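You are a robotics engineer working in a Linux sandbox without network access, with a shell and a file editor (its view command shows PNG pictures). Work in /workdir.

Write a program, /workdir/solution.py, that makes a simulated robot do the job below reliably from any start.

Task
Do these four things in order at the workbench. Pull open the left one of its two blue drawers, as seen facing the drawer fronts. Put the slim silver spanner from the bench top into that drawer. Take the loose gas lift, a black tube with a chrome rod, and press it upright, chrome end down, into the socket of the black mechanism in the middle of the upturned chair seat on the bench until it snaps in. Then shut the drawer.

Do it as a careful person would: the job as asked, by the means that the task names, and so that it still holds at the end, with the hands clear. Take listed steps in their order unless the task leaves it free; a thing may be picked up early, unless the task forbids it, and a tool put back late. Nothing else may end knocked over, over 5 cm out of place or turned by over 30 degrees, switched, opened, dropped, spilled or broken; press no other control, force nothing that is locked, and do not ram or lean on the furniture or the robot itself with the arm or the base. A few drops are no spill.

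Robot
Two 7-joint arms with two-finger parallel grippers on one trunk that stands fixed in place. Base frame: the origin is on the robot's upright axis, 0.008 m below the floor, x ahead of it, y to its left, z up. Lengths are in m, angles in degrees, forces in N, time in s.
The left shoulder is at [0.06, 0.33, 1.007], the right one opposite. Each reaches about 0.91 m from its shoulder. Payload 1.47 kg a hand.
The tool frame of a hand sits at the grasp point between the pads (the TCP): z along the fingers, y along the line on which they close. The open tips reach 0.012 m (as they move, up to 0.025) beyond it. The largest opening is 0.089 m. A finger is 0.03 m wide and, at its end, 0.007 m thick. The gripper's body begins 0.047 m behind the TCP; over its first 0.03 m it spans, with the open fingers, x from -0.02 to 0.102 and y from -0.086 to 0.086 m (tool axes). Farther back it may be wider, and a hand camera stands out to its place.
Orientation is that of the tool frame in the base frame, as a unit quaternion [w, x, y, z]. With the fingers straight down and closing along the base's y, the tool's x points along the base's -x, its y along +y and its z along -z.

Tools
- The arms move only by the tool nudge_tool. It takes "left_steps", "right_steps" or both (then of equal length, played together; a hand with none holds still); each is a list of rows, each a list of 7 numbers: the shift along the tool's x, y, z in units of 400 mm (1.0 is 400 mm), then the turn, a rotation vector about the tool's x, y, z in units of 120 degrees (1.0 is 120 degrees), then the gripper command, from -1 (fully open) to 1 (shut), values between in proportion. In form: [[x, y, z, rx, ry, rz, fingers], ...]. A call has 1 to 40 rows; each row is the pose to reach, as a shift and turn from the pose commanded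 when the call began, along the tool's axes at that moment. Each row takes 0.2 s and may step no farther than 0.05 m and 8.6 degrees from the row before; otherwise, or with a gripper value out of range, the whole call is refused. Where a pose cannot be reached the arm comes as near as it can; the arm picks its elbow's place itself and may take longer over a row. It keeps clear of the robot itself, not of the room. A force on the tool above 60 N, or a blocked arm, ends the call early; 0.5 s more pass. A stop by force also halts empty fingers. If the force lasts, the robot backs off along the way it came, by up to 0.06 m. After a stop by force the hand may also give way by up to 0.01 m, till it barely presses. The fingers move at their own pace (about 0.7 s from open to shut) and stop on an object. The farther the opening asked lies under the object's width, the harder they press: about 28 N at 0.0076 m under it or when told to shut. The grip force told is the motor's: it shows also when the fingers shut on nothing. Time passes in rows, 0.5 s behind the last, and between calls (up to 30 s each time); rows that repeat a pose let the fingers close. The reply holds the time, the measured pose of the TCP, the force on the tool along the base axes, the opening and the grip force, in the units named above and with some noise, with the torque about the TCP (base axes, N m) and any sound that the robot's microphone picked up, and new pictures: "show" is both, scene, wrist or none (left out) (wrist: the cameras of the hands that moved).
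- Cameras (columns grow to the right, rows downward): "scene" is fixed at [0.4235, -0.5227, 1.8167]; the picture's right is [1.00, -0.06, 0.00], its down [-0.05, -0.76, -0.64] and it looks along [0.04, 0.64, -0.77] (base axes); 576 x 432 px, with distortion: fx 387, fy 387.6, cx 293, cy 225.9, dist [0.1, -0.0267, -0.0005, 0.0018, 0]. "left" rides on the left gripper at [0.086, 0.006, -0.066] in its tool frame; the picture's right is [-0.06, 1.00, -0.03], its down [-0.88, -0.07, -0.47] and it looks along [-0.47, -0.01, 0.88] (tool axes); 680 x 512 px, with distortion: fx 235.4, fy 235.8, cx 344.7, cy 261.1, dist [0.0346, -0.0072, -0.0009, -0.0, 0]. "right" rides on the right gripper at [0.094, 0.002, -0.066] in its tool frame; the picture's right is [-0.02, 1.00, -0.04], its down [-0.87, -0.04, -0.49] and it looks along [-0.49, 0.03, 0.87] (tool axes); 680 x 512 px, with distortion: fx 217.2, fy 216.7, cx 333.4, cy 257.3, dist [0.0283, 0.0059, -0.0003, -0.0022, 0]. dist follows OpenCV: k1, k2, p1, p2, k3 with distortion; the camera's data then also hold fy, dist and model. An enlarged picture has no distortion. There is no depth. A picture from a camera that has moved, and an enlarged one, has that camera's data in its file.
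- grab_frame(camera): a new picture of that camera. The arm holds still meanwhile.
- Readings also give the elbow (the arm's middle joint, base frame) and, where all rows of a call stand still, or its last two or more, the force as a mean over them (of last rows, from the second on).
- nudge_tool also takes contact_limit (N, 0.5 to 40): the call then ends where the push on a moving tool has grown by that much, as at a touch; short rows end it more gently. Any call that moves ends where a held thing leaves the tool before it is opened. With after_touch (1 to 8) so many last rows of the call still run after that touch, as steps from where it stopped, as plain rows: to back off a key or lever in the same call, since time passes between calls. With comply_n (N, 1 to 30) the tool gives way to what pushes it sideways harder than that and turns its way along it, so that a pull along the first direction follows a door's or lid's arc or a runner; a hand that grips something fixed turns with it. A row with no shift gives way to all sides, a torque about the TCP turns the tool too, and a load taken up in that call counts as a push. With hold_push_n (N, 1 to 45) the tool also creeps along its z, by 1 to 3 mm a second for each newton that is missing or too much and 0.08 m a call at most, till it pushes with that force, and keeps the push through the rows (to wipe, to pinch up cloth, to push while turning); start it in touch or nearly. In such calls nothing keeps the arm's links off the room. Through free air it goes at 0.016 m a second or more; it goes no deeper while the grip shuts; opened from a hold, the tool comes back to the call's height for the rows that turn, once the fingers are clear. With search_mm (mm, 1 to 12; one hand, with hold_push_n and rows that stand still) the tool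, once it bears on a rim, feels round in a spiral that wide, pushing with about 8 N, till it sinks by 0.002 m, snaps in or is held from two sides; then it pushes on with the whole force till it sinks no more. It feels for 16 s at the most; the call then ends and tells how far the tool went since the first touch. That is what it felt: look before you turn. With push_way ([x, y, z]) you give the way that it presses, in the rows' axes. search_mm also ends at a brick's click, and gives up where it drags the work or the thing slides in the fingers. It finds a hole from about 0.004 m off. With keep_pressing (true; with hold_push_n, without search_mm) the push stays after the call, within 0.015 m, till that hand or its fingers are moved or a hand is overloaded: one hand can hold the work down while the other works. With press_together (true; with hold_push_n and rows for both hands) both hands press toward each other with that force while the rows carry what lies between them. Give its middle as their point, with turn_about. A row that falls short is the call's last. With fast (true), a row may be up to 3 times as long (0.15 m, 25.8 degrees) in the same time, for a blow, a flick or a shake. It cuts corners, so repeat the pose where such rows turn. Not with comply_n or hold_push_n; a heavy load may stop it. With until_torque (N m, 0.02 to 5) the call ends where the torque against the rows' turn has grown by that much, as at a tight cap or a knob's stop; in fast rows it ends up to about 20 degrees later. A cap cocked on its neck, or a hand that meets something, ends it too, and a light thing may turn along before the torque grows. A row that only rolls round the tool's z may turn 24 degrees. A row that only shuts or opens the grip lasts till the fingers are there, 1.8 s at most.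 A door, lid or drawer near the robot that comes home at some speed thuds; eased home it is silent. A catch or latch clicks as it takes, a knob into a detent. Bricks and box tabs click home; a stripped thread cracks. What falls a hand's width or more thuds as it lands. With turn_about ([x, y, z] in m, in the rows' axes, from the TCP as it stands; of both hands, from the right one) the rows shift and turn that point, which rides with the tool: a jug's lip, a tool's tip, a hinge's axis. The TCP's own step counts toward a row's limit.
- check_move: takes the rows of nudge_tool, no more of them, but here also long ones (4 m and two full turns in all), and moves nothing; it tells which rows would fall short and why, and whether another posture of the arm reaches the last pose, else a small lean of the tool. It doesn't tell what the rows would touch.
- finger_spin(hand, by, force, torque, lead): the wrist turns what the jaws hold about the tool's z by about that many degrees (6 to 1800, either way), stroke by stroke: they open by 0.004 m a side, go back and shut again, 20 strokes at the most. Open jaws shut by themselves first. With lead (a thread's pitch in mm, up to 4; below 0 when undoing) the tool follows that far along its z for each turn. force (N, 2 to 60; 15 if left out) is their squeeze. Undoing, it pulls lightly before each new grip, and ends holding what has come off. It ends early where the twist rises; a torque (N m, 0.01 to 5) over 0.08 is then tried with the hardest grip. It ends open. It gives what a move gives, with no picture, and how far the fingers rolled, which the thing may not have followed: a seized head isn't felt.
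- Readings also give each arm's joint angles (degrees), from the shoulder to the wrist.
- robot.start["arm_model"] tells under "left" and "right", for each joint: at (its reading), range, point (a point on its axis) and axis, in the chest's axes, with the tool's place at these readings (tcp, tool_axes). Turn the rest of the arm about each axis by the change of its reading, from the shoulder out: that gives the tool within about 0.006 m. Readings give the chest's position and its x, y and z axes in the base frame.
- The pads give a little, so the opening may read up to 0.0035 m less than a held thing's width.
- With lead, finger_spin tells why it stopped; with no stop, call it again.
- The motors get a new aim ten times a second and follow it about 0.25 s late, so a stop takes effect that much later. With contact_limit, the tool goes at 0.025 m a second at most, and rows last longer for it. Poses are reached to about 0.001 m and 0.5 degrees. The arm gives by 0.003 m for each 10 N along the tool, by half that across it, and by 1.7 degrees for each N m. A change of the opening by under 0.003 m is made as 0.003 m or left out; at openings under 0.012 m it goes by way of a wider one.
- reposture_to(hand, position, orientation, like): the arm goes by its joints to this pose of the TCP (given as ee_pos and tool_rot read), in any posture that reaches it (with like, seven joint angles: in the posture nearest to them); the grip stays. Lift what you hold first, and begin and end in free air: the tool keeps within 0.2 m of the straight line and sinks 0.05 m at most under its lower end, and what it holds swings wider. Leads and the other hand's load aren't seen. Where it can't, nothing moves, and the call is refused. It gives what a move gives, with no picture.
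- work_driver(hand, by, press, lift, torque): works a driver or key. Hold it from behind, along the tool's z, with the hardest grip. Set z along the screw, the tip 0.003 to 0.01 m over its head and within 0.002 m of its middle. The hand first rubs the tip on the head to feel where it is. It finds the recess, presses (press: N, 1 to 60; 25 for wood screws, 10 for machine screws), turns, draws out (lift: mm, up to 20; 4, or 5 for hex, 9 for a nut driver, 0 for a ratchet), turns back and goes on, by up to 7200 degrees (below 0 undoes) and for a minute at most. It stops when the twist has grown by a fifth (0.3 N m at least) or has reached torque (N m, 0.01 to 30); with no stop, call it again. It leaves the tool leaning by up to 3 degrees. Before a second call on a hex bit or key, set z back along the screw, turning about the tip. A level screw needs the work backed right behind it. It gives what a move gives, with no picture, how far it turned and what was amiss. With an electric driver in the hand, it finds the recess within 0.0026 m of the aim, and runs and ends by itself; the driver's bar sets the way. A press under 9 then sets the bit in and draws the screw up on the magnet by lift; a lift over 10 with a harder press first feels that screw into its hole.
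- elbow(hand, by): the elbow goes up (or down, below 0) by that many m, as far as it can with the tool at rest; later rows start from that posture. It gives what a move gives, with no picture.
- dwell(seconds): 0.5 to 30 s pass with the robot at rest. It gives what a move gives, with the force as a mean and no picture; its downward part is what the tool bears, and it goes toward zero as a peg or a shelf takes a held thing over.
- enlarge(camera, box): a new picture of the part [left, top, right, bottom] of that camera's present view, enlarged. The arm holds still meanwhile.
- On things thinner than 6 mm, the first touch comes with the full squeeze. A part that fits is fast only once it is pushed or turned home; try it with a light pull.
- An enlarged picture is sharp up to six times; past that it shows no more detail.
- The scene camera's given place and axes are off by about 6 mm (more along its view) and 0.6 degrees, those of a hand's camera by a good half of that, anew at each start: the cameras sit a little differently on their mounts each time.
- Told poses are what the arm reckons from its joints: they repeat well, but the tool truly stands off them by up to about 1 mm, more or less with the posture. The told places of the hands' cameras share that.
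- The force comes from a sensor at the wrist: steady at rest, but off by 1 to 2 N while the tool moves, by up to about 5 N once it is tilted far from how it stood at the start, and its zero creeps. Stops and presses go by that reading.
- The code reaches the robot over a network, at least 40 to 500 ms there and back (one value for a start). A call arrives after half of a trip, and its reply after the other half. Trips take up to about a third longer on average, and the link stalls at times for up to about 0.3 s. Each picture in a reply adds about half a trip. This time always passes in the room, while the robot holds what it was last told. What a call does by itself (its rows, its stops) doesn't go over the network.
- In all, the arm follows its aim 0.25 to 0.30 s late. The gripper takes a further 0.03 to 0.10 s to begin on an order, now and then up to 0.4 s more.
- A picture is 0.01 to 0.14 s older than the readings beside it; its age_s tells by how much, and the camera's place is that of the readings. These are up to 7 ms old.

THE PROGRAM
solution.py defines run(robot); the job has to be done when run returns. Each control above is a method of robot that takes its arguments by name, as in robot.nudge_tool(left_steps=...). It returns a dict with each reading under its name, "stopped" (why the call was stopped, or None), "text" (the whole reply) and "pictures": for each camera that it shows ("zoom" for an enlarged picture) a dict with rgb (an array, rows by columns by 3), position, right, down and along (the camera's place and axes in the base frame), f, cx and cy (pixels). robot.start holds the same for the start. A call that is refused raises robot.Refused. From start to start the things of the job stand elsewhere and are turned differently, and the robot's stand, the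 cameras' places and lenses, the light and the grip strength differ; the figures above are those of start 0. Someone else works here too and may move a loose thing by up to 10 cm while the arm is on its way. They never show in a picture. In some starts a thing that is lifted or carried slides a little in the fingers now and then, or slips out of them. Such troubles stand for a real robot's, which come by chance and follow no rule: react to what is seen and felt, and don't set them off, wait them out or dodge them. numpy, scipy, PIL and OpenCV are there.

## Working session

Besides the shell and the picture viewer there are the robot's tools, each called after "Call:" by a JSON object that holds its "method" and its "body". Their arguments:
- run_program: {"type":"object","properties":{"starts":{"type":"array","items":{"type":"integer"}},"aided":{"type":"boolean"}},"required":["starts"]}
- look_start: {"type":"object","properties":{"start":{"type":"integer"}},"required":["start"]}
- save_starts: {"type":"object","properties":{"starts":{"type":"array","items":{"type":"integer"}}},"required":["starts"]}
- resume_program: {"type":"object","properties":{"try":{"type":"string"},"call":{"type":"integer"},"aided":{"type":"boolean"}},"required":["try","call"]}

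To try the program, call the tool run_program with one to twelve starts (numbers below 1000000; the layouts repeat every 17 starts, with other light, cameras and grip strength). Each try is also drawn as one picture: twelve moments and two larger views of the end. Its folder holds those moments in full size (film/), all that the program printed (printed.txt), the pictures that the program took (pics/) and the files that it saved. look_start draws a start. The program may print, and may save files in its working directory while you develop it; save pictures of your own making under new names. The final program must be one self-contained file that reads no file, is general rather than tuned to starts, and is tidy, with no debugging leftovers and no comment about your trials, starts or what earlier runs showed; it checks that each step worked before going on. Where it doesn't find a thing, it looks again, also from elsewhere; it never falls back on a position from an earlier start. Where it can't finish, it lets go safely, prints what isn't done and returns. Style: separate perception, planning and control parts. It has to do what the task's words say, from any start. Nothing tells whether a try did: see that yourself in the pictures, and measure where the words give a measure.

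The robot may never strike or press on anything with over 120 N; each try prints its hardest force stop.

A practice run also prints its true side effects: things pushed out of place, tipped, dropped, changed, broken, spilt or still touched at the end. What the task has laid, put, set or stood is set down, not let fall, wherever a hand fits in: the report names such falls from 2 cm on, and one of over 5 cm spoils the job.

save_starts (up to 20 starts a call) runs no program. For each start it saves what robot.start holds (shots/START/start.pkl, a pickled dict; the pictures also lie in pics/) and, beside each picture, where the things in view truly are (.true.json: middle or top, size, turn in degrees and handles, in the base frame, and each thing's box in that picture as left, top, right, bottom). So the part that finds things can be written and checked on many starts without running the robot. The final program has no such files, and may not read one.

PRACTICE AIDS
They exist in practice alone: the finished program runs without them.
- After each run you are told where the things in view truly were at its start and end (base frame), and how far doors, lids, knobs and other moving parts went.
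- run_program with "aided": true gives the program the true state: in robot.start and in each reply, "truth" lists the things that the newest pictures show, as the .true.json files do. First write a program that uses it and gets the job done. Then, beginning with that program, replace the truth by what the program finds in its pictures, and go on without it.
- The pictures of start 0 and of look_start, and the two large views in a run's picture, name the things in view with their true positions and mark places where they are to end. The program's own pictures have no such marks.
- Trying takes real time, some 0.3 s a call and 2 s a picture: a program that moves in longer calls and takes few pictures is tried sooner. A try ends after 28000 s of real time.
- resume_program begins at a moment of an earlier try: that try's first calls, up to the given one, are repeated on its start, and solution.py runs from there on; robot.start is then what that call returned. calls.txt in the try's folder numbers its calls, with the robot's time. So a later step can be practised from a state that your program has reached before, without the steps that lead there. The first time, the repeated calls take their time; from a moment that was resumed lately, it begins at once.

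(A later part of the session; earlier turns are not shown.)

Call:
{"method": "run_program", "body": {"starts": [68,72,73,75,76,77,78,79,81,83,84], "aided": true}}

```text
start 68: the program ran to its end; ended at 219 s after 93 calls; force stops 0; side effects: none; picture: runs/021_start68/film.png
truly, at the start (base frame, m): tool drawer middle [0.726, 0.134, 0.632], slid to 0.0 (shut 0.0, open 0.36); spanner middle [0.68, 0.037, 0.762], turned 25.0 degrees; tilt mechanism middle [0.864, 0.588, 0.992], turned -52.0 degrees
truly, at the end (base frame, m): tool drawer middle [0.726, 0.134, 0.632], slid to 0.0 (shut 0.0, open 0.36); spanner middle [0.789, 0.025, 0.608], turned 115.0 degrees; tilt mechanism middle [0.864, 0.588, 0.992], turned -52.0 degrees; left-hand loop armrest middle [0.624, 0.5, 0.883], turned -52.0 degrees
truly, parts that move: tool drawer slides from 0 (shut) to 360 (open) mm: 0 at the start, 0 to 235.4 on the way, 0 at the end; gas lift tube of the bench seat slides from -100 (shut) to 0 (open) mm: -0 at the start, -0 to -0 on the way, -0 at the end; third swivel hood of the base turns from 0 (shut) to 360 (open) degrees: -0 at the start, -0 to -0 on the way, -0 at the end; third twin wheel of the base turns from 0 (shut) to 360 (open) degrees: 0 at the start, 0 to 0 on the way, 0 at the end; tension knob of the bench seat turns from 0 (shut) to 1440 (open) degrees: 360 at the start, 360 to 360 on the way, 360 at the end; turntable turns from 0 (shut) to 360 (open) degrees: -0 at the start, -0 to -0 on the way, -0 at the end; height lever of the bench seat turns from 0 (shut) to 7 (open) degrees: -0 at the start, -0 to -0 on the way, -0 at the end
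!! 208.7 touch<shut stopped in row 34 (left hand): the force on the tool changed by as much as was asked; the  {'heard': 'thud'}
All four steps are done.

start 72: the program ran to its end; ended at 229 s after 94 calls; force stops 0; side effects: none; picture: runs/021_start72/film.png
truly, at the start (base frame, m): tool drawer middle [0.753, 0.218, 0.622], slid to 0.0 (shut 0.0, open 0.36); spanner middle [0.731, 0.108, 0.751], turned 36.0 degrees; tilt mechanism middle [0.823, 0.688, 0.982], turned -43.0 degrees
truly, at the end (base frame, m): tool drawer middle [0.753, 0.218, 0.622], slid to 0.0 (shut 0.0, open 0.36); spanner middle [0.718, 0.208, 0.597], turned -43.0 degrees; tilt mechanism middle [0.823, 0.688, 0.982], turned -43.0 degrees; left-hand loop armrest middle [0.597, 0.565, 0.873], turned -43.0 degrees
truly, parts that move: tool drawer slides from 0 (shut) to 360 (open) mm: 0 at the start, 0 to 243.3 on the way, 0 at the end; gas lift tube of the bench seat slides from -100 (shut) to 0 (open) mm: -0 at the start, -0 to -0 on the way, -0 at the end; third swivel hood of the base turns from 0 (shut) to 360 (open) degrees: 0 at the start, 0 to 0 on the way, 0 at the end; tension knob of the bench seat turns from 0 (shut) to 1440 (open) degrees: 360 at the start, 360 to 360 on the way, 360 at the end; turntable turns from 0 (shut) to 360 (open) degrees: -0 at the start, -0.1 to -0 on the way, -0.1 at the end; height lever of the bench seat turns from 0 (shut) to 7 (open) degrees: -0 at the start, -0 to -0 on the way, -0 at the end; driver bit turns from 0 (shut) to 360 (open) degrees: -0 at the start, -0 to -0 on the way, -0 at the end
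All four steps are done.

start 73: the program ran to its end; ended at 219 s after 95 calls; force stops 0; side effects: none; picture: runs/021_start73/film.png
truly, at the start (base frame, m): tool drawer middle [0.725, 0.285, 0.619], slid to 0.0 (shut 0.0, open 0.36); spanner middle [0.707, 0.156, 0.748], turned 52.0 degrees; tilt mechanism middle [0.759, 0.758, 0.978], turned -39.0 degrees; long screw middle [0.462, 0.728, 0.954], turned -17.0 degrees; left-hand loop armrest middle [0.544, 0.618, 0.87], turned -39.0 degrees
truly, at the end (base frame, m): tool drawer middle [0.725, 0.285, 0.619], slid to 0.0 (shut 0.0, open 0.36); spanner middle [0.601, 0.317, 0.594], turned -28.0 degrees; tilt mechanism middle [0.759, 0.758, 0.978], turned -39.0 degrees; left-hand loop armrest middle [0.544, 0.618, 0.87], turned -39.0 degrees
truly, parts that move: tool drawer slides from 0 (shut) to 360 (open) mm: 0 at the start, 0 to 216.5 on the way, 0 at the end; gas lift tube of the bench seat slides from -100 (shut) to 0 (open) mm: -0 at the start, -0 to -0 on the way, -0 at the end; third swivel hood of the base turns from 0 (shut) to 360 (open) degrees: 0 at the start, 0 to 0 on the way, 0 at the end; tension knob of the bench seat turns from 0 (shut) to 1440 (open) degrees: 360 at the start, 360 to 360 on the way, 360 at the end; turntable turns from 0 (shut) to 360 (open) degrees: -0 at the start, -0 to -0 on the way, -0 at the end; height lever of the bench seat turns from 0 (shut) to 7 (open) degrees: -0 at the start, -0 to -0 on the way, -0 at the end
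All four steps are done.

start 75: the program ran to its end; ended at 240 s after 94 calls; force stops 0; side effects: none; picture: runs/021_start75/film.png
truly, at the start (base frame, m): tool drawer middle [0.704, 0.155, 0.616], slid to 0.0 (shut 0.0, open 0.36); spanner middle [0.665, 0.05, 0.745], turned 29.0 degrees; tilt mechanism middle [0.829, 0.612, 0.976], turned -50.0 degrees
truly, at the end (base frame, m): tool drawer middle [0.704, 0.155, 0.616], slid to 0.0 (shut 0.0, open 0.36); spanner middle [0.612, 0.206, 0.591], turned -59.0 degrees; tilt mechanism middle [0.829, 0.612, 0.976], turned -50.0 degrees; left-hand loop armrest middle [0.591, 0.517, 0.867], turned -50.0 degrees
truly, parts that move: tool drawer slides from 0 (shut) to 360 (open) mm: 0 at the start, 0 to 248 on the way, 0 at the end; gas lift tube of the bench seat slides from -100 (shut) to 0 (open) mm: -0 at the start, -0 to -0 on the way, -0 at the end; third swivel hood of the base turns from 0 (shut) to 360 (open) degrees: -0 at the start, -0 to -0 on the way, -0 at the end; tension knob of the bench seat turns from 0 (shut) to 1440 (open) degrees: 360 at the start, 360 to 360 on the way, 360 at the end; turntable turns from 0 (shut) to 360 (open) degrees: -0 at the start, -0.1 to -0 on the way, -0.1 at the end; height lever of the bench seat turns from 0 (shut) to 7 (open) degrees: -0 at the start, -0 to -0 on the way, -0 at the end
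All four steps are done.

start 76: the program ran to its end; ended at 218 s after 94 calls; force stops 0; side effects: none; picture: runs/021_start76/film.png
truly, at the start (base frame, m): tool drawer middle [0.714, 0.273, 0.619], slid to 0.0 (shut 0.0, open 0.36); spanner middle [0.686, 0.158, 0.748], turned 58.0 degrees; tilt mechanism middle [0.753, 0.746, 0.979], turned -39.0 degrees
truly, at the end (base frame, m): tool drawer middle [0.714, 0.273, 0.619], slid to 0.0 (shut 0.0, open 0.36); spanner middle [0.757, 0.137, 0.594], turned 151.0 degrees; tilt mechanism middle [0.753, 0.746, 0.979], turned -39.0 degrees; left-hand loop armrest middle [0.536, 0.609, 0.87], turned -39.0 degrees
truly, parts that move: tool drawer slides from 0 (shut) to 360 (open) mm: 0 at the start, 0 to 239.8 on the way, 0 at the end; gas lift tube of the bench seat slides from -100 (shut) to 0 (open) mm: -0 at the start, -0 to -0 on the way, -0 at the end; third swivel hood of the base turns from 0 (shut) to 360 (open) degrees: -0 at the start, -0 to -0 on the way, -0 at the end; tension knob of the bench seat turns from 0 (shut) to 1440 (open) degrees: 360 at the start, 360 to 360 on the way, 360 at the end; turntable turns from 0 (shut) to 360 (open) degrees: -0 at the start, -0 to -0 on the way, -0 at the end; height lever of the bench seat turns from 0 (shut) to 7 (open) degrees: -0 at the start, -0 to -0 on the way, -0 at the end; driver bit turns from 0 (shut) to 360 (open) degrees: -0 at the start, -0 to -0 on the way, -0 at the end
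All four steps are done.

start 77: the program ran to its end; ended at 259 s after 94 calls; force stops 0; side effects: none; picture: runs/021_start77/film.png
truly, at the start (base frame, m): tool drawer middle [0.704, 0.33, 0.628], slid to 0.0 (shut 0.0, open 0.36); spanner middle [0.68, 0.216, 0.757], turned 38.0 degrees; tilt mechanism middle [0.75, 0.802, 0.988], turned -40.0 degrees
truly, at the end (base frame, m): tool drawer middle [0.704, 0.33, 0.628], slid to 0.0 (shut 0.0, open 0.36); spanner middle [0.731, 0.259, 0.603], turned -50.0 degrees; tilt mechanism middle [0.749, 0.802, 0.988], turned -40.0 degrees; left-hand loop armrest middle [0.53, 0.668, 0.879], turned -40.0 degrees
truly, parts that move: tool drawer slides from 0 (shut) to 360 (open) mm: 0 at the start, 0 to 246.7 on the way, 0 at the end; gas lift tube of the bench seat slides from -100 (shut) to 0 (open) mm: -0 at the start, -0 to -0 on the way, -0 at the end; third swivel hood of the base turns from 0 (shut) to 360 (open) degrees: -0 at the start, -0 to -0 on the way, -0 at the end; third twin wheel of the base turns from 0 (shut) to 360 (open) degrees: 0 at the start, 0 to 0 on the way, 0 at the end; tension knob of the bench seat turns from 0 (shut) to 1440 (open) degrees: 360 at the start, 360 to 360 on the way, 360 at the end; turntable turns from 0 (shut) to 360 (open) degrees: -0 at the start, -0.1 to -0 on the way, -0.1 at the end; height lever of the bench seat turns from 0 (shut) to 7 (open) degrees: -0 at the start, -0 to -0 on the way, -0 at the end
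All four steps are done.

start 78: the program ran to its end; ended at 226 s after 93 calls; force stops 0; side effects: none; picture: runs/021_start78/film.png
truly, at the start (base frame, m): tool drawer middle [0.653, 0.327, 0.635], slid to 0.0 (shut 0.0, open 0.36); spanner middle [0.627, 0.211, 0.764], turned 64.0 degrees; tilt mechanism middle [0.684, 0.801, 0.995], turned -38.0 degrees
truly, at the end (base frame, m): tool drawer middle [0.653, 0.327, 0.635], slid to 0.0 (shut 0.0, open 0.36); spanner middle [0.692, 0.214, 0.61], turned 142.0 degrees; tilt mechanism middle [0.684, 0.801, 0.995], turned -38.0 degrees; left-hand loop armrest middle [0.469, 0.66, 0.886], turned -38.0 degrees
truly, parts that move: tool drawer slides from 0 (shut) to 360 (open) mm: 0 at the start, 0 to 247.2 on the way, 0 at the end; gas lift tube of the bench seat slides from -100 (shut) to 0 (open) mm: -0 at the start, -0 to -0 on the way, -0 at the end; third swivel hood of the base turns from 0 (shut) to 360 (open) degrees: -0 at the start, -0 to -0 on the way, -0 at the end; tension knob of the bench seat turns from 0 (shut) to 1440 (open) degrees: 360 at the start, 360 to 360 on the way, 360 at the end; turntable turns from 0 (shut) to 360 (open) degrees: -0 at the start, -0 to -0 on the way, -0 at the end; height lever of the bench seat turns from 0 (shut) to 7 (open) degrees: -0 at the start, -0 to -0 on the way, -0 at the end; driver bit turns from 0 (shut) to 360 (open) degrees: -0 at the start, -0 to -0 on the way, -0 at the end
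All four steps are done.

start 79: the program ran to its end; ended at 253 s after 94 calls; force stops 0; side effects: none; picture: runs/021_start79/film.png
truly, at the start (base frame, m): tool drawer middle [0.648, 0.284, 0.625], slid to 0.0 (shut 0.0, open 0.36); spanner middle [0.607, 0.181, 0.755], turned 47.0 degrees; tilt mechanism middle [0.769, 0.743, 0.985], turned -49.0 degrees
truly, at the end (base frame, m): tool drawer middle [0.648, 0.284, 0.625], slid to -0.0 (shut 0.0, open 0.36); spanner middle [0.613, 0.256, 0.601], turned -49.0 degrees; tilt mechanism middle [0.769, 0.743, 0.985], turned -49.0 degrees; left-hand loop armrest middle [0.532, 0.646, 0.876], turned -49.0 degrees
truly, parts that move: tool drawer slides from 0 (shut) to 360 (open) mm: 0 at the start, 0 to 226.8 on the way, -0 at the end; gas lift tube of the bench seat slides from -100 (shut) to 0 (open) mm: -0 at the start, -0 to -0 on the way, -0 at the end; third swivel hood of the base turns from 0 (shut) to 360 (open) degrees: 0 at the start, 0 to 0 on the way, 0 at the end; tension knob of the bench seat turns from 0 (shut) to 1440 (open) degrees: 360 at the start, 360 to 360 on the way, 360 at the end; turntable turns from 0 (shut) to 360 (open) degrees: -0 at the start, -0 to -0 on the way, 0 at the end; height lever of the bench seat turns from 0 (shut) to 7 (open) degrees: -0 at the start, -0 to -0 on the way, -0 at the end; driver bit turns from 0 (shut) to 360 (open) degrees: -0 at the start, -0 to -0 on the way, -0 at the end
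All four steps are done.

start 81: the program ran to its end; ended at 249 s after 107 calls; force stops 0; side effects: none; picture: runs/021_start81/film.png
truly, at the start (base frame, m): tool drawer middle [0.708, 0.258, 0.627], slid to 0.0 (shut 0.0, open 0.36); spanner middle [0.692, 0.14, 0.756], turned 58.0 degrees; tilt mechanism middle [0.783, 0.727, 0.987], turned -44.0 degrees
truly, at the end (base frame, m): tool drawer middle [0.708, 0.258, 0.627], slid to -0.0 (shut 0.0, open 0.36); spanner middle [0.729, 0.17, 0.602], turned -53.0 degrees; tilt mechanism middle [0.783, 0.727, 0.987], turned -44.0 degrees; left-hand loop armrest middle [0.557, 0.606, 0.878], turned -44.0 degrees
truly, parts that move: tool drawer slides from 0 (shut) to 360 (open) mm: 0 at the start, 0 to 240.4 on the way, -0 at the end; gas lift tube of the bench seat slides from -100 (shut) to 0 (open) mm: -0 at the start, -0 to -0 on the way, -0 at the end; third swivel hood of the base turns from 0 (shut) to 360 (open) degrees: -0 at the start, -0 to -0 on the way, -0 at the end; third twin wheel of the base turns from 0 (shut) to 360 (open) degrees: -0 at the start, -0 to -0 on the way, -0 at the end; tension knob of the bench seat turns from 0 (shut) to 1440 (open) degrees: 360 at the start, 360 to 360 on the way, 360 at the end; turntable turns from 0 (shut) to 360 (open) degrees: -0 at the start, -0 to -0 on the way, 0 at the end; height lever of the bench seat turns from 0 (shut) to 7 (open) degrees: -0 at the start, -0 to -0 on the way, -0 at the end; driver bit turns from 0 (shut) to 360 (open) degrees: -0 at the start, -0 to -0 on the way, -0 at the end
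!! 140.2 go<to<_bring stopped in row 7 (left hand): the held thing left the tool; the commanded pose is now the  {'heard': 'thud'}
Trouble in pressing the gas lift into the seat: it is not in the fingers.
!! 237.2 touch<shut stopped in row 27 (left hand): the force on the tool changed by as much as was asked; the  {'heard': 'thud'}
All four steps are done.

start 83: the program ran to its end; ended at 192 s after 69 calls; force stops 0; side effects: none; picture: runs/021_start83/film.png
truly, at the start (base frame, m): tool drawer middle [0.694, 0.319, 0.622], slid to 0.0 (shut 0.0, open 0.36); spanner middle [0.67, 0.21, 0.751], turned 44.0 degrees; tilt mechanism middle [0.753, 0.79, 0.982], turned -42.0 degrees
truly, at the end (base frame, m): tool drawer middle [0.537, 0.145, 0.622], slid to 0.2336 (shut 0.0, open 0.36); spanner middle [0.67, 0.21, 0.751], turned 44.0 degrees; inside of the tool drawer top [0.561, 0.171, 0.593], turned 48.0 degrees; tilt mechanism middle [0.753, 0.79, 0.982], turned -42.0 degrees; left-hand loop armrest middle [0.531, 0.662, 0.873], turned -42.0 degrees; gas lift middle [0.578, 0.435, 0.772], turned 48.0 degrees
truly, parts that move: tool drawer slides from 0 (shut) to 360 (open) mm: 0 at the start, 0 to 233.6 on the way, 233.6 at the end; gas lift tube of the bench seat slides from -100 (shut) to 0 (open) mm: -0 at the start, -0 to -0 on the way, -0 at the end; third swivel hood of the base turns from 0 (shut) to 360 (open) degrees: -0 at the start, -0 to -0 on the way, -0 at the end; third twin wheel of the base turns from 0 (shut) to 360 (open) degrees: -0 at the start, -0 to -0 on the way, -0 at the end
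Trouble in putting the spanner into it: the fingers met nothing where the spanner was seen.
Trouble in putting the spanner into it: the fingers met nothing where the spanner was seen.
Trouble in putting the spanner into it: the fingers met nothing where the spanner was seen.
Trouble in putting the spanner into it: the fingers met nothing where the spanner was seen.
Not done: putting the spanner into it, pressing the gas lift into the seat, shutting the drawer.

start 84: the program ran to its end; ended at 318 s after 121 calls; force stops 0; side effects: none; picture: runs/021_start84/film.png
truly, at the start (base frame, m): tool drawer middle [0.737, 0.23, 0.618], slid to 0.0 (shut 0.0, open 0.36); spanner middle [0.714, 0.104, 0.748], turned 48.0 degrees; tilt mechanism middle [0.804, 0.699, 0.978], turned -43.0 degrees
truly, at the end (base frame, m): tool drawer middle [0.737, 0.23, 0.618], slid to 0.0 (shut 0.0, open 0.36); spanner middle [0.725, 0.16, 0.594], turned 138.0 degrees; tilt mechanism middle [0.804, 0.699, 0.978], turned -43.0 degrees; left-hand loop armrest middle [0.58, 0.574, 0.869], turned -43.0 degrees
truly, parts that move: tool drawer slides from 0 (shut) to 360 (open) mm: 0 at the start, 0 to 218.8 on the way, 0 at the end; gas lift tube of the bench seat slides from -100 (shut) to 0 (open) mm: -0 at the start, -0 to -0 on the way, -0 at the end; third swivel hood of the base turns from 0 (shut) to 360 (open) degrees: -0 at the start, -0 to -0 on the way, -0 at the end; tension knob of the bench seat turns from 0 (shut) to 1440 (open) degrees: 360 at the start, 360 to 360 on the way, 360 at the end; turntable turns from 0 (shut) to 360 (open) degrees: -0 at the start, -0 to 0.1 on the way, 0.1 at the end; height lever of the bench seat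 turns from 0 (shut) to 7 (open) degrees: -0 at the start, -0 to -0 on the way, -0 at the end; driver bit turns from 0 (shut) to 360 (open) degrees: -0 at the start, -0 to -0 on the way, -0 at the end; direction switch slides from 0 (shut) to 14 (open) mm: 0 at the start, 0 to 0 on the way, 0 at the end
!! 157.5 go<to<_bring stopped in row 13 (left hand): the held thing left the tool; the commanded pose is now the {'heard': 'thud'}
Trouble in pressing the gas lift into the seat: it is not in the fingers.
!! 189.7 go<to<_bring stopped in row 15 (left hand): the held thing left the tool; the commanded pose is now the {'heard': 'thud, thud'}
Trouble in pressing the gas lift into the seat: it is not in the fingers.
All four steps are done.
```

```bash
cd /workdir && cat dev/lg.sh && bash dev/lg.sh runs/021_start83 200 | head -80; wc -l src/*.py
```

```text
#!/bin/bash
sed 's/  */ /g; s/\[ /[/g; s/ \]/]/g; s/, /,/g; s/array//g; s/stopped in row/row/; s/<[a-z_<]* / /; s/the commanded pose.*//' $1/log.txt | grep -v '^ view' | cut -c1-${2:-230}
5.3 travel r rep [0.434,-0.396,1.1669] F [-0.1,0.0,0.2] T [-0.01,0.0,-0.01] w 0.0888 0 q [-7,-33,-2,121,-2,72,1] 
9.2 travel l rep [0.4338,0.396,1.1671] F [0.0,0.3,0.1] T [-0.06,0.05,-0.03] w 0.0888 0 q [-8,-33,-1,120,-1,73,1] 
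13.1 travel l rep [0.4805,0.0491,0.9439] F [0.0,-0.5,0.5] T [-0.06,0.07,0.06] w 0.0888 0 q [44,31,14,90,-50,101,-145] 
15.1 go l nud [0.4668,0.0342,0.809] F [0.0,-0.4,0.2] T [-0.03,0.07,0.07] w 0.0888 0 q [45,45,14,90,-51,93,-134] 
17.4 go l nud [0.4663,0.0351,0.7047] F [0.0,-0.4,0.3] T [-0.04,0.07,0.06] w 0.0888 0 q [49,61,11,82,-54,91,-126] 
 handle score 0.89 0.01
 handle score 0.85 0.0
EST handle [0.5576 0.1685 0.6361] 0.7635000000000003
19.4 grip l nud [0.4663,0.0352,0.7046] F [-0.1,-0.4,0.1] T [-0.03,0.05,0.05] w 0.034 0 q [49,61,11,82,-54,91,-126] 
21.8 go l nud [0.5474,0.1333,0.6699] F [0.0,-0.4,0.4] T [-0.04,0.06,0.06] w 0.034 0 q [31,55,8,93,-57,68,-138] 
24.8 _holding_handle l nud [0.5555,0.1628,0.6412] F [0.2,-0.1,0.1] T [-0.04,0.06,0.07] w 0.034 0 q [29,58,6,93,-59,64,-136] 
26.2 grip l nud [0.5546,0.1615,0.6403] F [-1.3,-2.7,0.2] T [0.03,0.12,0.03] w 0.0116 28 q [30,58,6,93,-59,64,-136] 
33.4 open l nud [0.3988,-0.0125,0.64] F [4.5,8.5,2.5] T [0.06,0.03,0.03] w 0.0116 28 q [48,63,16,84,-48,81,-125] 
35.2 grip l nud [0.3988,-0.0124,0.64] F [0.2,-0.3,0.1] T [-0.03,0.07,0.08] w 0.0343 0 q [48,63,16,84,-48,80,-125] 
36.6 _holding_handle l nud [0.3832,-0.0477,0.6664] F [0.1,-0.3,0.4] T [-0.05,0.06,0.06] w 0.0343 0 q [51,63,18,78,-46,86,-127] 
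40.5 go l nud [0.4783,0.0785,0.9061] F [0.0,-0.1,0.1] T [-0.05,0.06,0.05] w 0.0343 0 q [39,30,16,99,-51,95,-141] 
46.2 travel l rep [0.4631,0.0628,0.9122] F [0.3,0.1,-0.1] T [-0.04,0.08,0.01] w 0.0343 0 q [32,6,8,120,-20,55,99] 
 gap score 0.175 0.23599999999999988 1.08
49.7 travel l rep [0.5391,0.3011,1.0636] F [0.1,0.2,0.1] T [-0.04,0.07,-0.04] w 0.0343 0 q [-4,-18,7,129,3,44,-2] 
 shape 0.68 0.95 Bar(point=([0.6243,0.3832,0.7877]),along=([0.745 ,-0.6671,0.]))
 shape 0.62 0.98 Bar(point=([0.6588,0.2027,0.7665]),along=([0.7144,0.6998,0.]))
58.7 travel l rep [0.6585,0.2026,1.0441] F [0.1,0.1,0.3] T [-0.03,0.01,-0.01] w 0.0343 0 q [13,29,-2,65,1,86,56] 
61.1 go l nud [0.6585,0.2026,0.8578] F [0.0,0.0,0.1] T [0.0,0.01,-0.01] w 0.0343 0 q [15,34,-4,89,3,58,55] 
 shape 0.62 0.84 Bar(point=([0.6753,0.2141,0.7665]),along=([0.7174,0.6966,0.]))
65.4 go l nud [0.6755,0.2147,0.8579] F [0.2,0.1,-0.2] T [-0.01,0.02,0.0] w 0.0343 0 q [14,36,-4,84,3,60,53] 
 shape 0.62 0.85 Bar(point=([0.6777,0.2166,0.7665]),along=([0.7144,0.6998,0.]))
69.9 go l nud [0.6778,0.2158,0.8437] F [0.0,0.0,0.2] T [0.0,0.0,-0.01] w 0.0343 0 q [14,38,-4,84,3,58,53] 
72.5 _pinch l nud [0.6774,0.2162,0.8001] F [-0.1,0.0,0.1] T [-0.01,-0.02,-0.01] w 0.0343 0 q [14,41,-4,86,3,53,53] 
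76.3 touch l nud [0.6775,0.2164,0.7701] F [0.1,0.2,0.4] T [-0.03,0.02,-0.01] w 0.0343 0 q [13,44,-4,86,4,50,53] 
TROUBLE the fingers met nothing where the spanner was seen
78.8 rest l nud [0.6776,0.2169,0.9476] F [0.0,-0.3,-0.2] T [0.04,0.01,-0.01] w 0.0343 0 q [14,33,-5,75,3,72,53] 
80.3 grip l nud [0.6777,0.2169,0.9479] F [0.4,0.0,0.1] T [-0.01,0.05,-0.01] w 0.0888 0 q [14,33,-5,75,3,72,53] 
82.8 travel l rep [0.4341,0.3962,1.167] F [0.5,0.1,0.2] T [-0.04,0.13,-0.03] w 0.0888 0 q [-8,-33,-2,120,-1,72,1] 
85.2 travel l rep [0.5392,0.3018,1.0641] F [0.3,0.1,-0.1] T [-0.03,0.09,-0.05] w 0.0888 0 q [-4,-18,7,129,3,44,-3] 
 shape 0.68 0.95 Bar(point=([0.6251,0.3825,0.7877]),along=([0.745 ,-0.6671,0.]))
 shape 0.62 0.97 Bar(point=([0.6588,0.2027,0.7665]),along=([0.7144,0.6998,0.]))
94.5 travel l rep [0.6583,0.203,1.0436] F [0.1,0.0,0.3] T [0.0,0.01,-0.01] w 0.0888 0 q [14,29,-3,65,2,86,56] 
96.9 go l nud [0.6594,0.2025,0.8589] F [-0.1,0.0,0.4] T [0.0,-0.01,0.0] w 0.0888 0 q [14,34,-3,88,2,58,55] 
 shape 0.62 0.84 Bar(point=([0.6736,0.2137,0.7665]),along=([0.7144,0.6998,0.]))
102.1 go l nud [0.6744,0.2129,0.8582] F [0.3,-0.1,-0.1] T [0.01,0.04,-0.01] w 0.0888 0 q [13,36,-3,85,2,59,54] 
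 shape 0.62 0.86 Bar(point=([0.6768,0.2154,0.7665]),along=([0.7144,0.6998,0.]))
107.0 go l nud [0.6759,0.2158,0.8437] F [-0.1,-0.2,0.1] T [0.03,-0.02,-0.01] w 0.0359 0 q [13,38,-3,85,2,58,54] 
109.6 _pinch l nud [0.6771,0.2149,0.7998] F [0.0,0.0,0.3] T [0.0,-0.01,-0.01] w 0.0359 0 q [13,41,-3,86,2,53,54] 
113.4 touch l nud [0.6775,0.2156,0.7702] F [0.2,0.1,0.2] T [-0.02,0.03,-0.01] w 0.0359 0 q [13,44,-3,86,3,50,53] 
TROUBLE the fingers met nothing where the spanner was seen
115.9 rest l nud [0.6768,0.2161,0.9457] F [0.6,0.0,-0.7] T [0.01,0.08,-0.01] w 0.0359 0 q [13,33,-4,75,2,72,54] 
117.3 grip l nud [0.6772,0.2159,0.9471] F [0.0,0.2,-0.1] T [-0.04,0.0,-0.01] w 0.0888 0 q [13,33,-4,75,2,72,54] 
119.8 travel l rep [0.4337,0.3966,1.1674] F [-0.2,0.3,0.3] T [-0.07,0.04,-0.04] w 0.0888 0 q [-8,-33,-2,120,-1,73,1] 
122.2 travel l rep [0.5383,0.3017,1.0637] F [-0.1,0.3,-0.1] T [-0.06,0.03,-0.06] w 0.0888 0 q [-4,-18,6,129,3,45,-2] 
 shape 0.68 0.96 Bar(point=([0.6251,0.3825,0.7877]),along=([0.745 ,-0.6671,0.]))
 shape 0.62 0.98 Bar(point=([0.6588,0.2027,0.7665]),along=([0.7144,0.6998,0.]))
131.3 travel l rep [0.6583,0.2034,1.0434] F [0.3,0.5,0.1] T [-0.07,0.04,-0.01] w 0.0888 0 q [14,29,-3,65,2,86,56] 
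134.5 go l nud [0.66,0.2011,0.859] F [0.1,0.1,0.1] T [-0.01,0.01,-0.01] w 0.0888 0 q [14,34,-3,89,2,58,55] 
 shape 0.62 0.84 Bar(point=([0.6754,0.214 ,0.7665]),along=([0.7113,0.7029,0.]))
138.8 go l nud [0.675,0.2139,0.8581] F [-0.2,0.0,0.4] T [0.0,-0.03,0.0] w 0.0888 0 q [13,36,-3,84,2,60,54] 
 shape 0.62 0.86 Bar(point=([0.6768,0.2154,0.7665]),along=([0.7144,0.6998,0.]))
143.4 go l nud [0.6773,0.2158,0.8437] F [0.0,-0.1,-0.1] T [0.01,0.0,0.0] w 0.0359 0 q [13,38,-3,84,2,58,54] 
146.0 _pinch l nud [0.6763,0.2146,0.8003] F [0.3,0.0,0.5] T [0.01,0.05,-0.01] w 0.0359 0 q [13,41,-3,86,2,53,54] 
149.8 touch l nud [0.6763,0.2149,0.7705] F [0.1,-0.2,0.3] T [0.04,0.01,-0.01] w 0.0359 0 q [13,44,-3,87,3,49,54] 
TROUBLE the fingers met nothing where the spanner was seen
152.2 rest l nud [0.6766,0.2167,0.9474] F [0.6,-0.1,-0.1] T [0.01,0.09,0.0] w 0.0359 0 q [13,32,-4,76,2,72,54] 
153.6 grip l nud [0.6767,0.2164,0.9475] F [0.2,-0.3,0.2] T [0.04,0.03,-0.01] w 0.0888 0 q [13,32,-4,76,2,72,54] 
156.1 travel l rep [0.4342,0.3962,1.1677] F [0.0,0.3,0.1] T [-0.07,0.05,-0.04] w 0.0888 0 q [-8,-33,-2,120,-1,72,1] 
157.7 travel l rep [0.5391,0.3005,1.0637] F [0.2,0.2,0.4] T [-0.05,0.11,-0.04] w 0.0888 0 q [-4,-18,7,128,3,45,-2] 
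 shape 0.68 0.96 Bar(point=([0.6243,0.3832,0.7877]),along=([0.745 ,-0.6671,0.]))
 shape 0.62 0.98 Bar(point=([0.6588,0.2027,0.7665]),along=([0.7144,0.6998,0.]))
167.3 travel l rep [0.6591,0.2026,1.0438] F [0.2,-0.1,0.1] T [0.01,0.03,-0.01] w 0.0888 0 q [14,30,-4,64,2,86,56] 
169.8 go l nud [0.6592,0.2027,0.8581] F [0.1,-0.1,0.4] T [0.02,0.01,-0.01] w 0.0888 0 q [15,34,-4,89,2,58,55] 
 shape 0.62 0.85 Bar(point=([0.6736,0.2137,0.7665]),along=([0.7144,0.6998,0.]))
174.3 go l nud [0.6731,0.2137,0.8587] F [0.0,-0.1,0.0] T [0.01,0.01,-0.01] w 0.0888 0 q [14,36,-4,85,2,59,54] 
 shape 0.62 0.85 Bar(point=([0.6771,0.2158,0.7665]),along=([0.7144,0.6998,0.]))
179.2 go l nud [0.6774,0.216,0.8432] F [0.2,0.0,0.0] T [0.01,0.03,0.0] w 0.0356 0 q [13,38,-4,84,3,58,53] 
181.8 _pinch l nud [0.677,0.2161,0.8011] F [0.0,-0.2,-0.1] T [0.04,0.0,0.0] w 0.0356 0 q [13,41,-4,86,3,53,53] 
185.6 touch l nud [0.6769,0.2159,0.7708] F [0.1,0.0,-0.1] T [0.01,0.02,0.0] w 0.0356 0 q [13,44,-3,86,3,50,53] 
TROUBLE the fingers met nothing where the spanner was seen
188.0 rest l nud [0.6774,0.2167,0.947] F [0.1,-0.2,-0.2] T [0.03,0.01,-0.01] w 0.0356 0 q [13,33,-4,75,2,72,54] 
189.4 grip l nud [0.6775,0.2164,0.947] F [0.2,-0.1,0.1] T [0.02,0.03,-0.01] w 0.0888 0 q [13,33,-4,75,2,72,54] 
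192.0 travel l rep [0.4339,0.3962,1.1676] F [0.4,-0.4,0.2] T [0.04,0.11,0.0] w 0.0888 0 q [-8,-33,-2,120,-1,72,1] 
  163 src/10_head.py
  209 src/20_view.py
  123 src/22_bench.py
  128 src/24_things.py
   19 src/25_seat.py
   34 src/26_socket.py
  234 src/30_plan.py
  165 src/40_arm.py
  399 src/50_job.py
 1474 total
```

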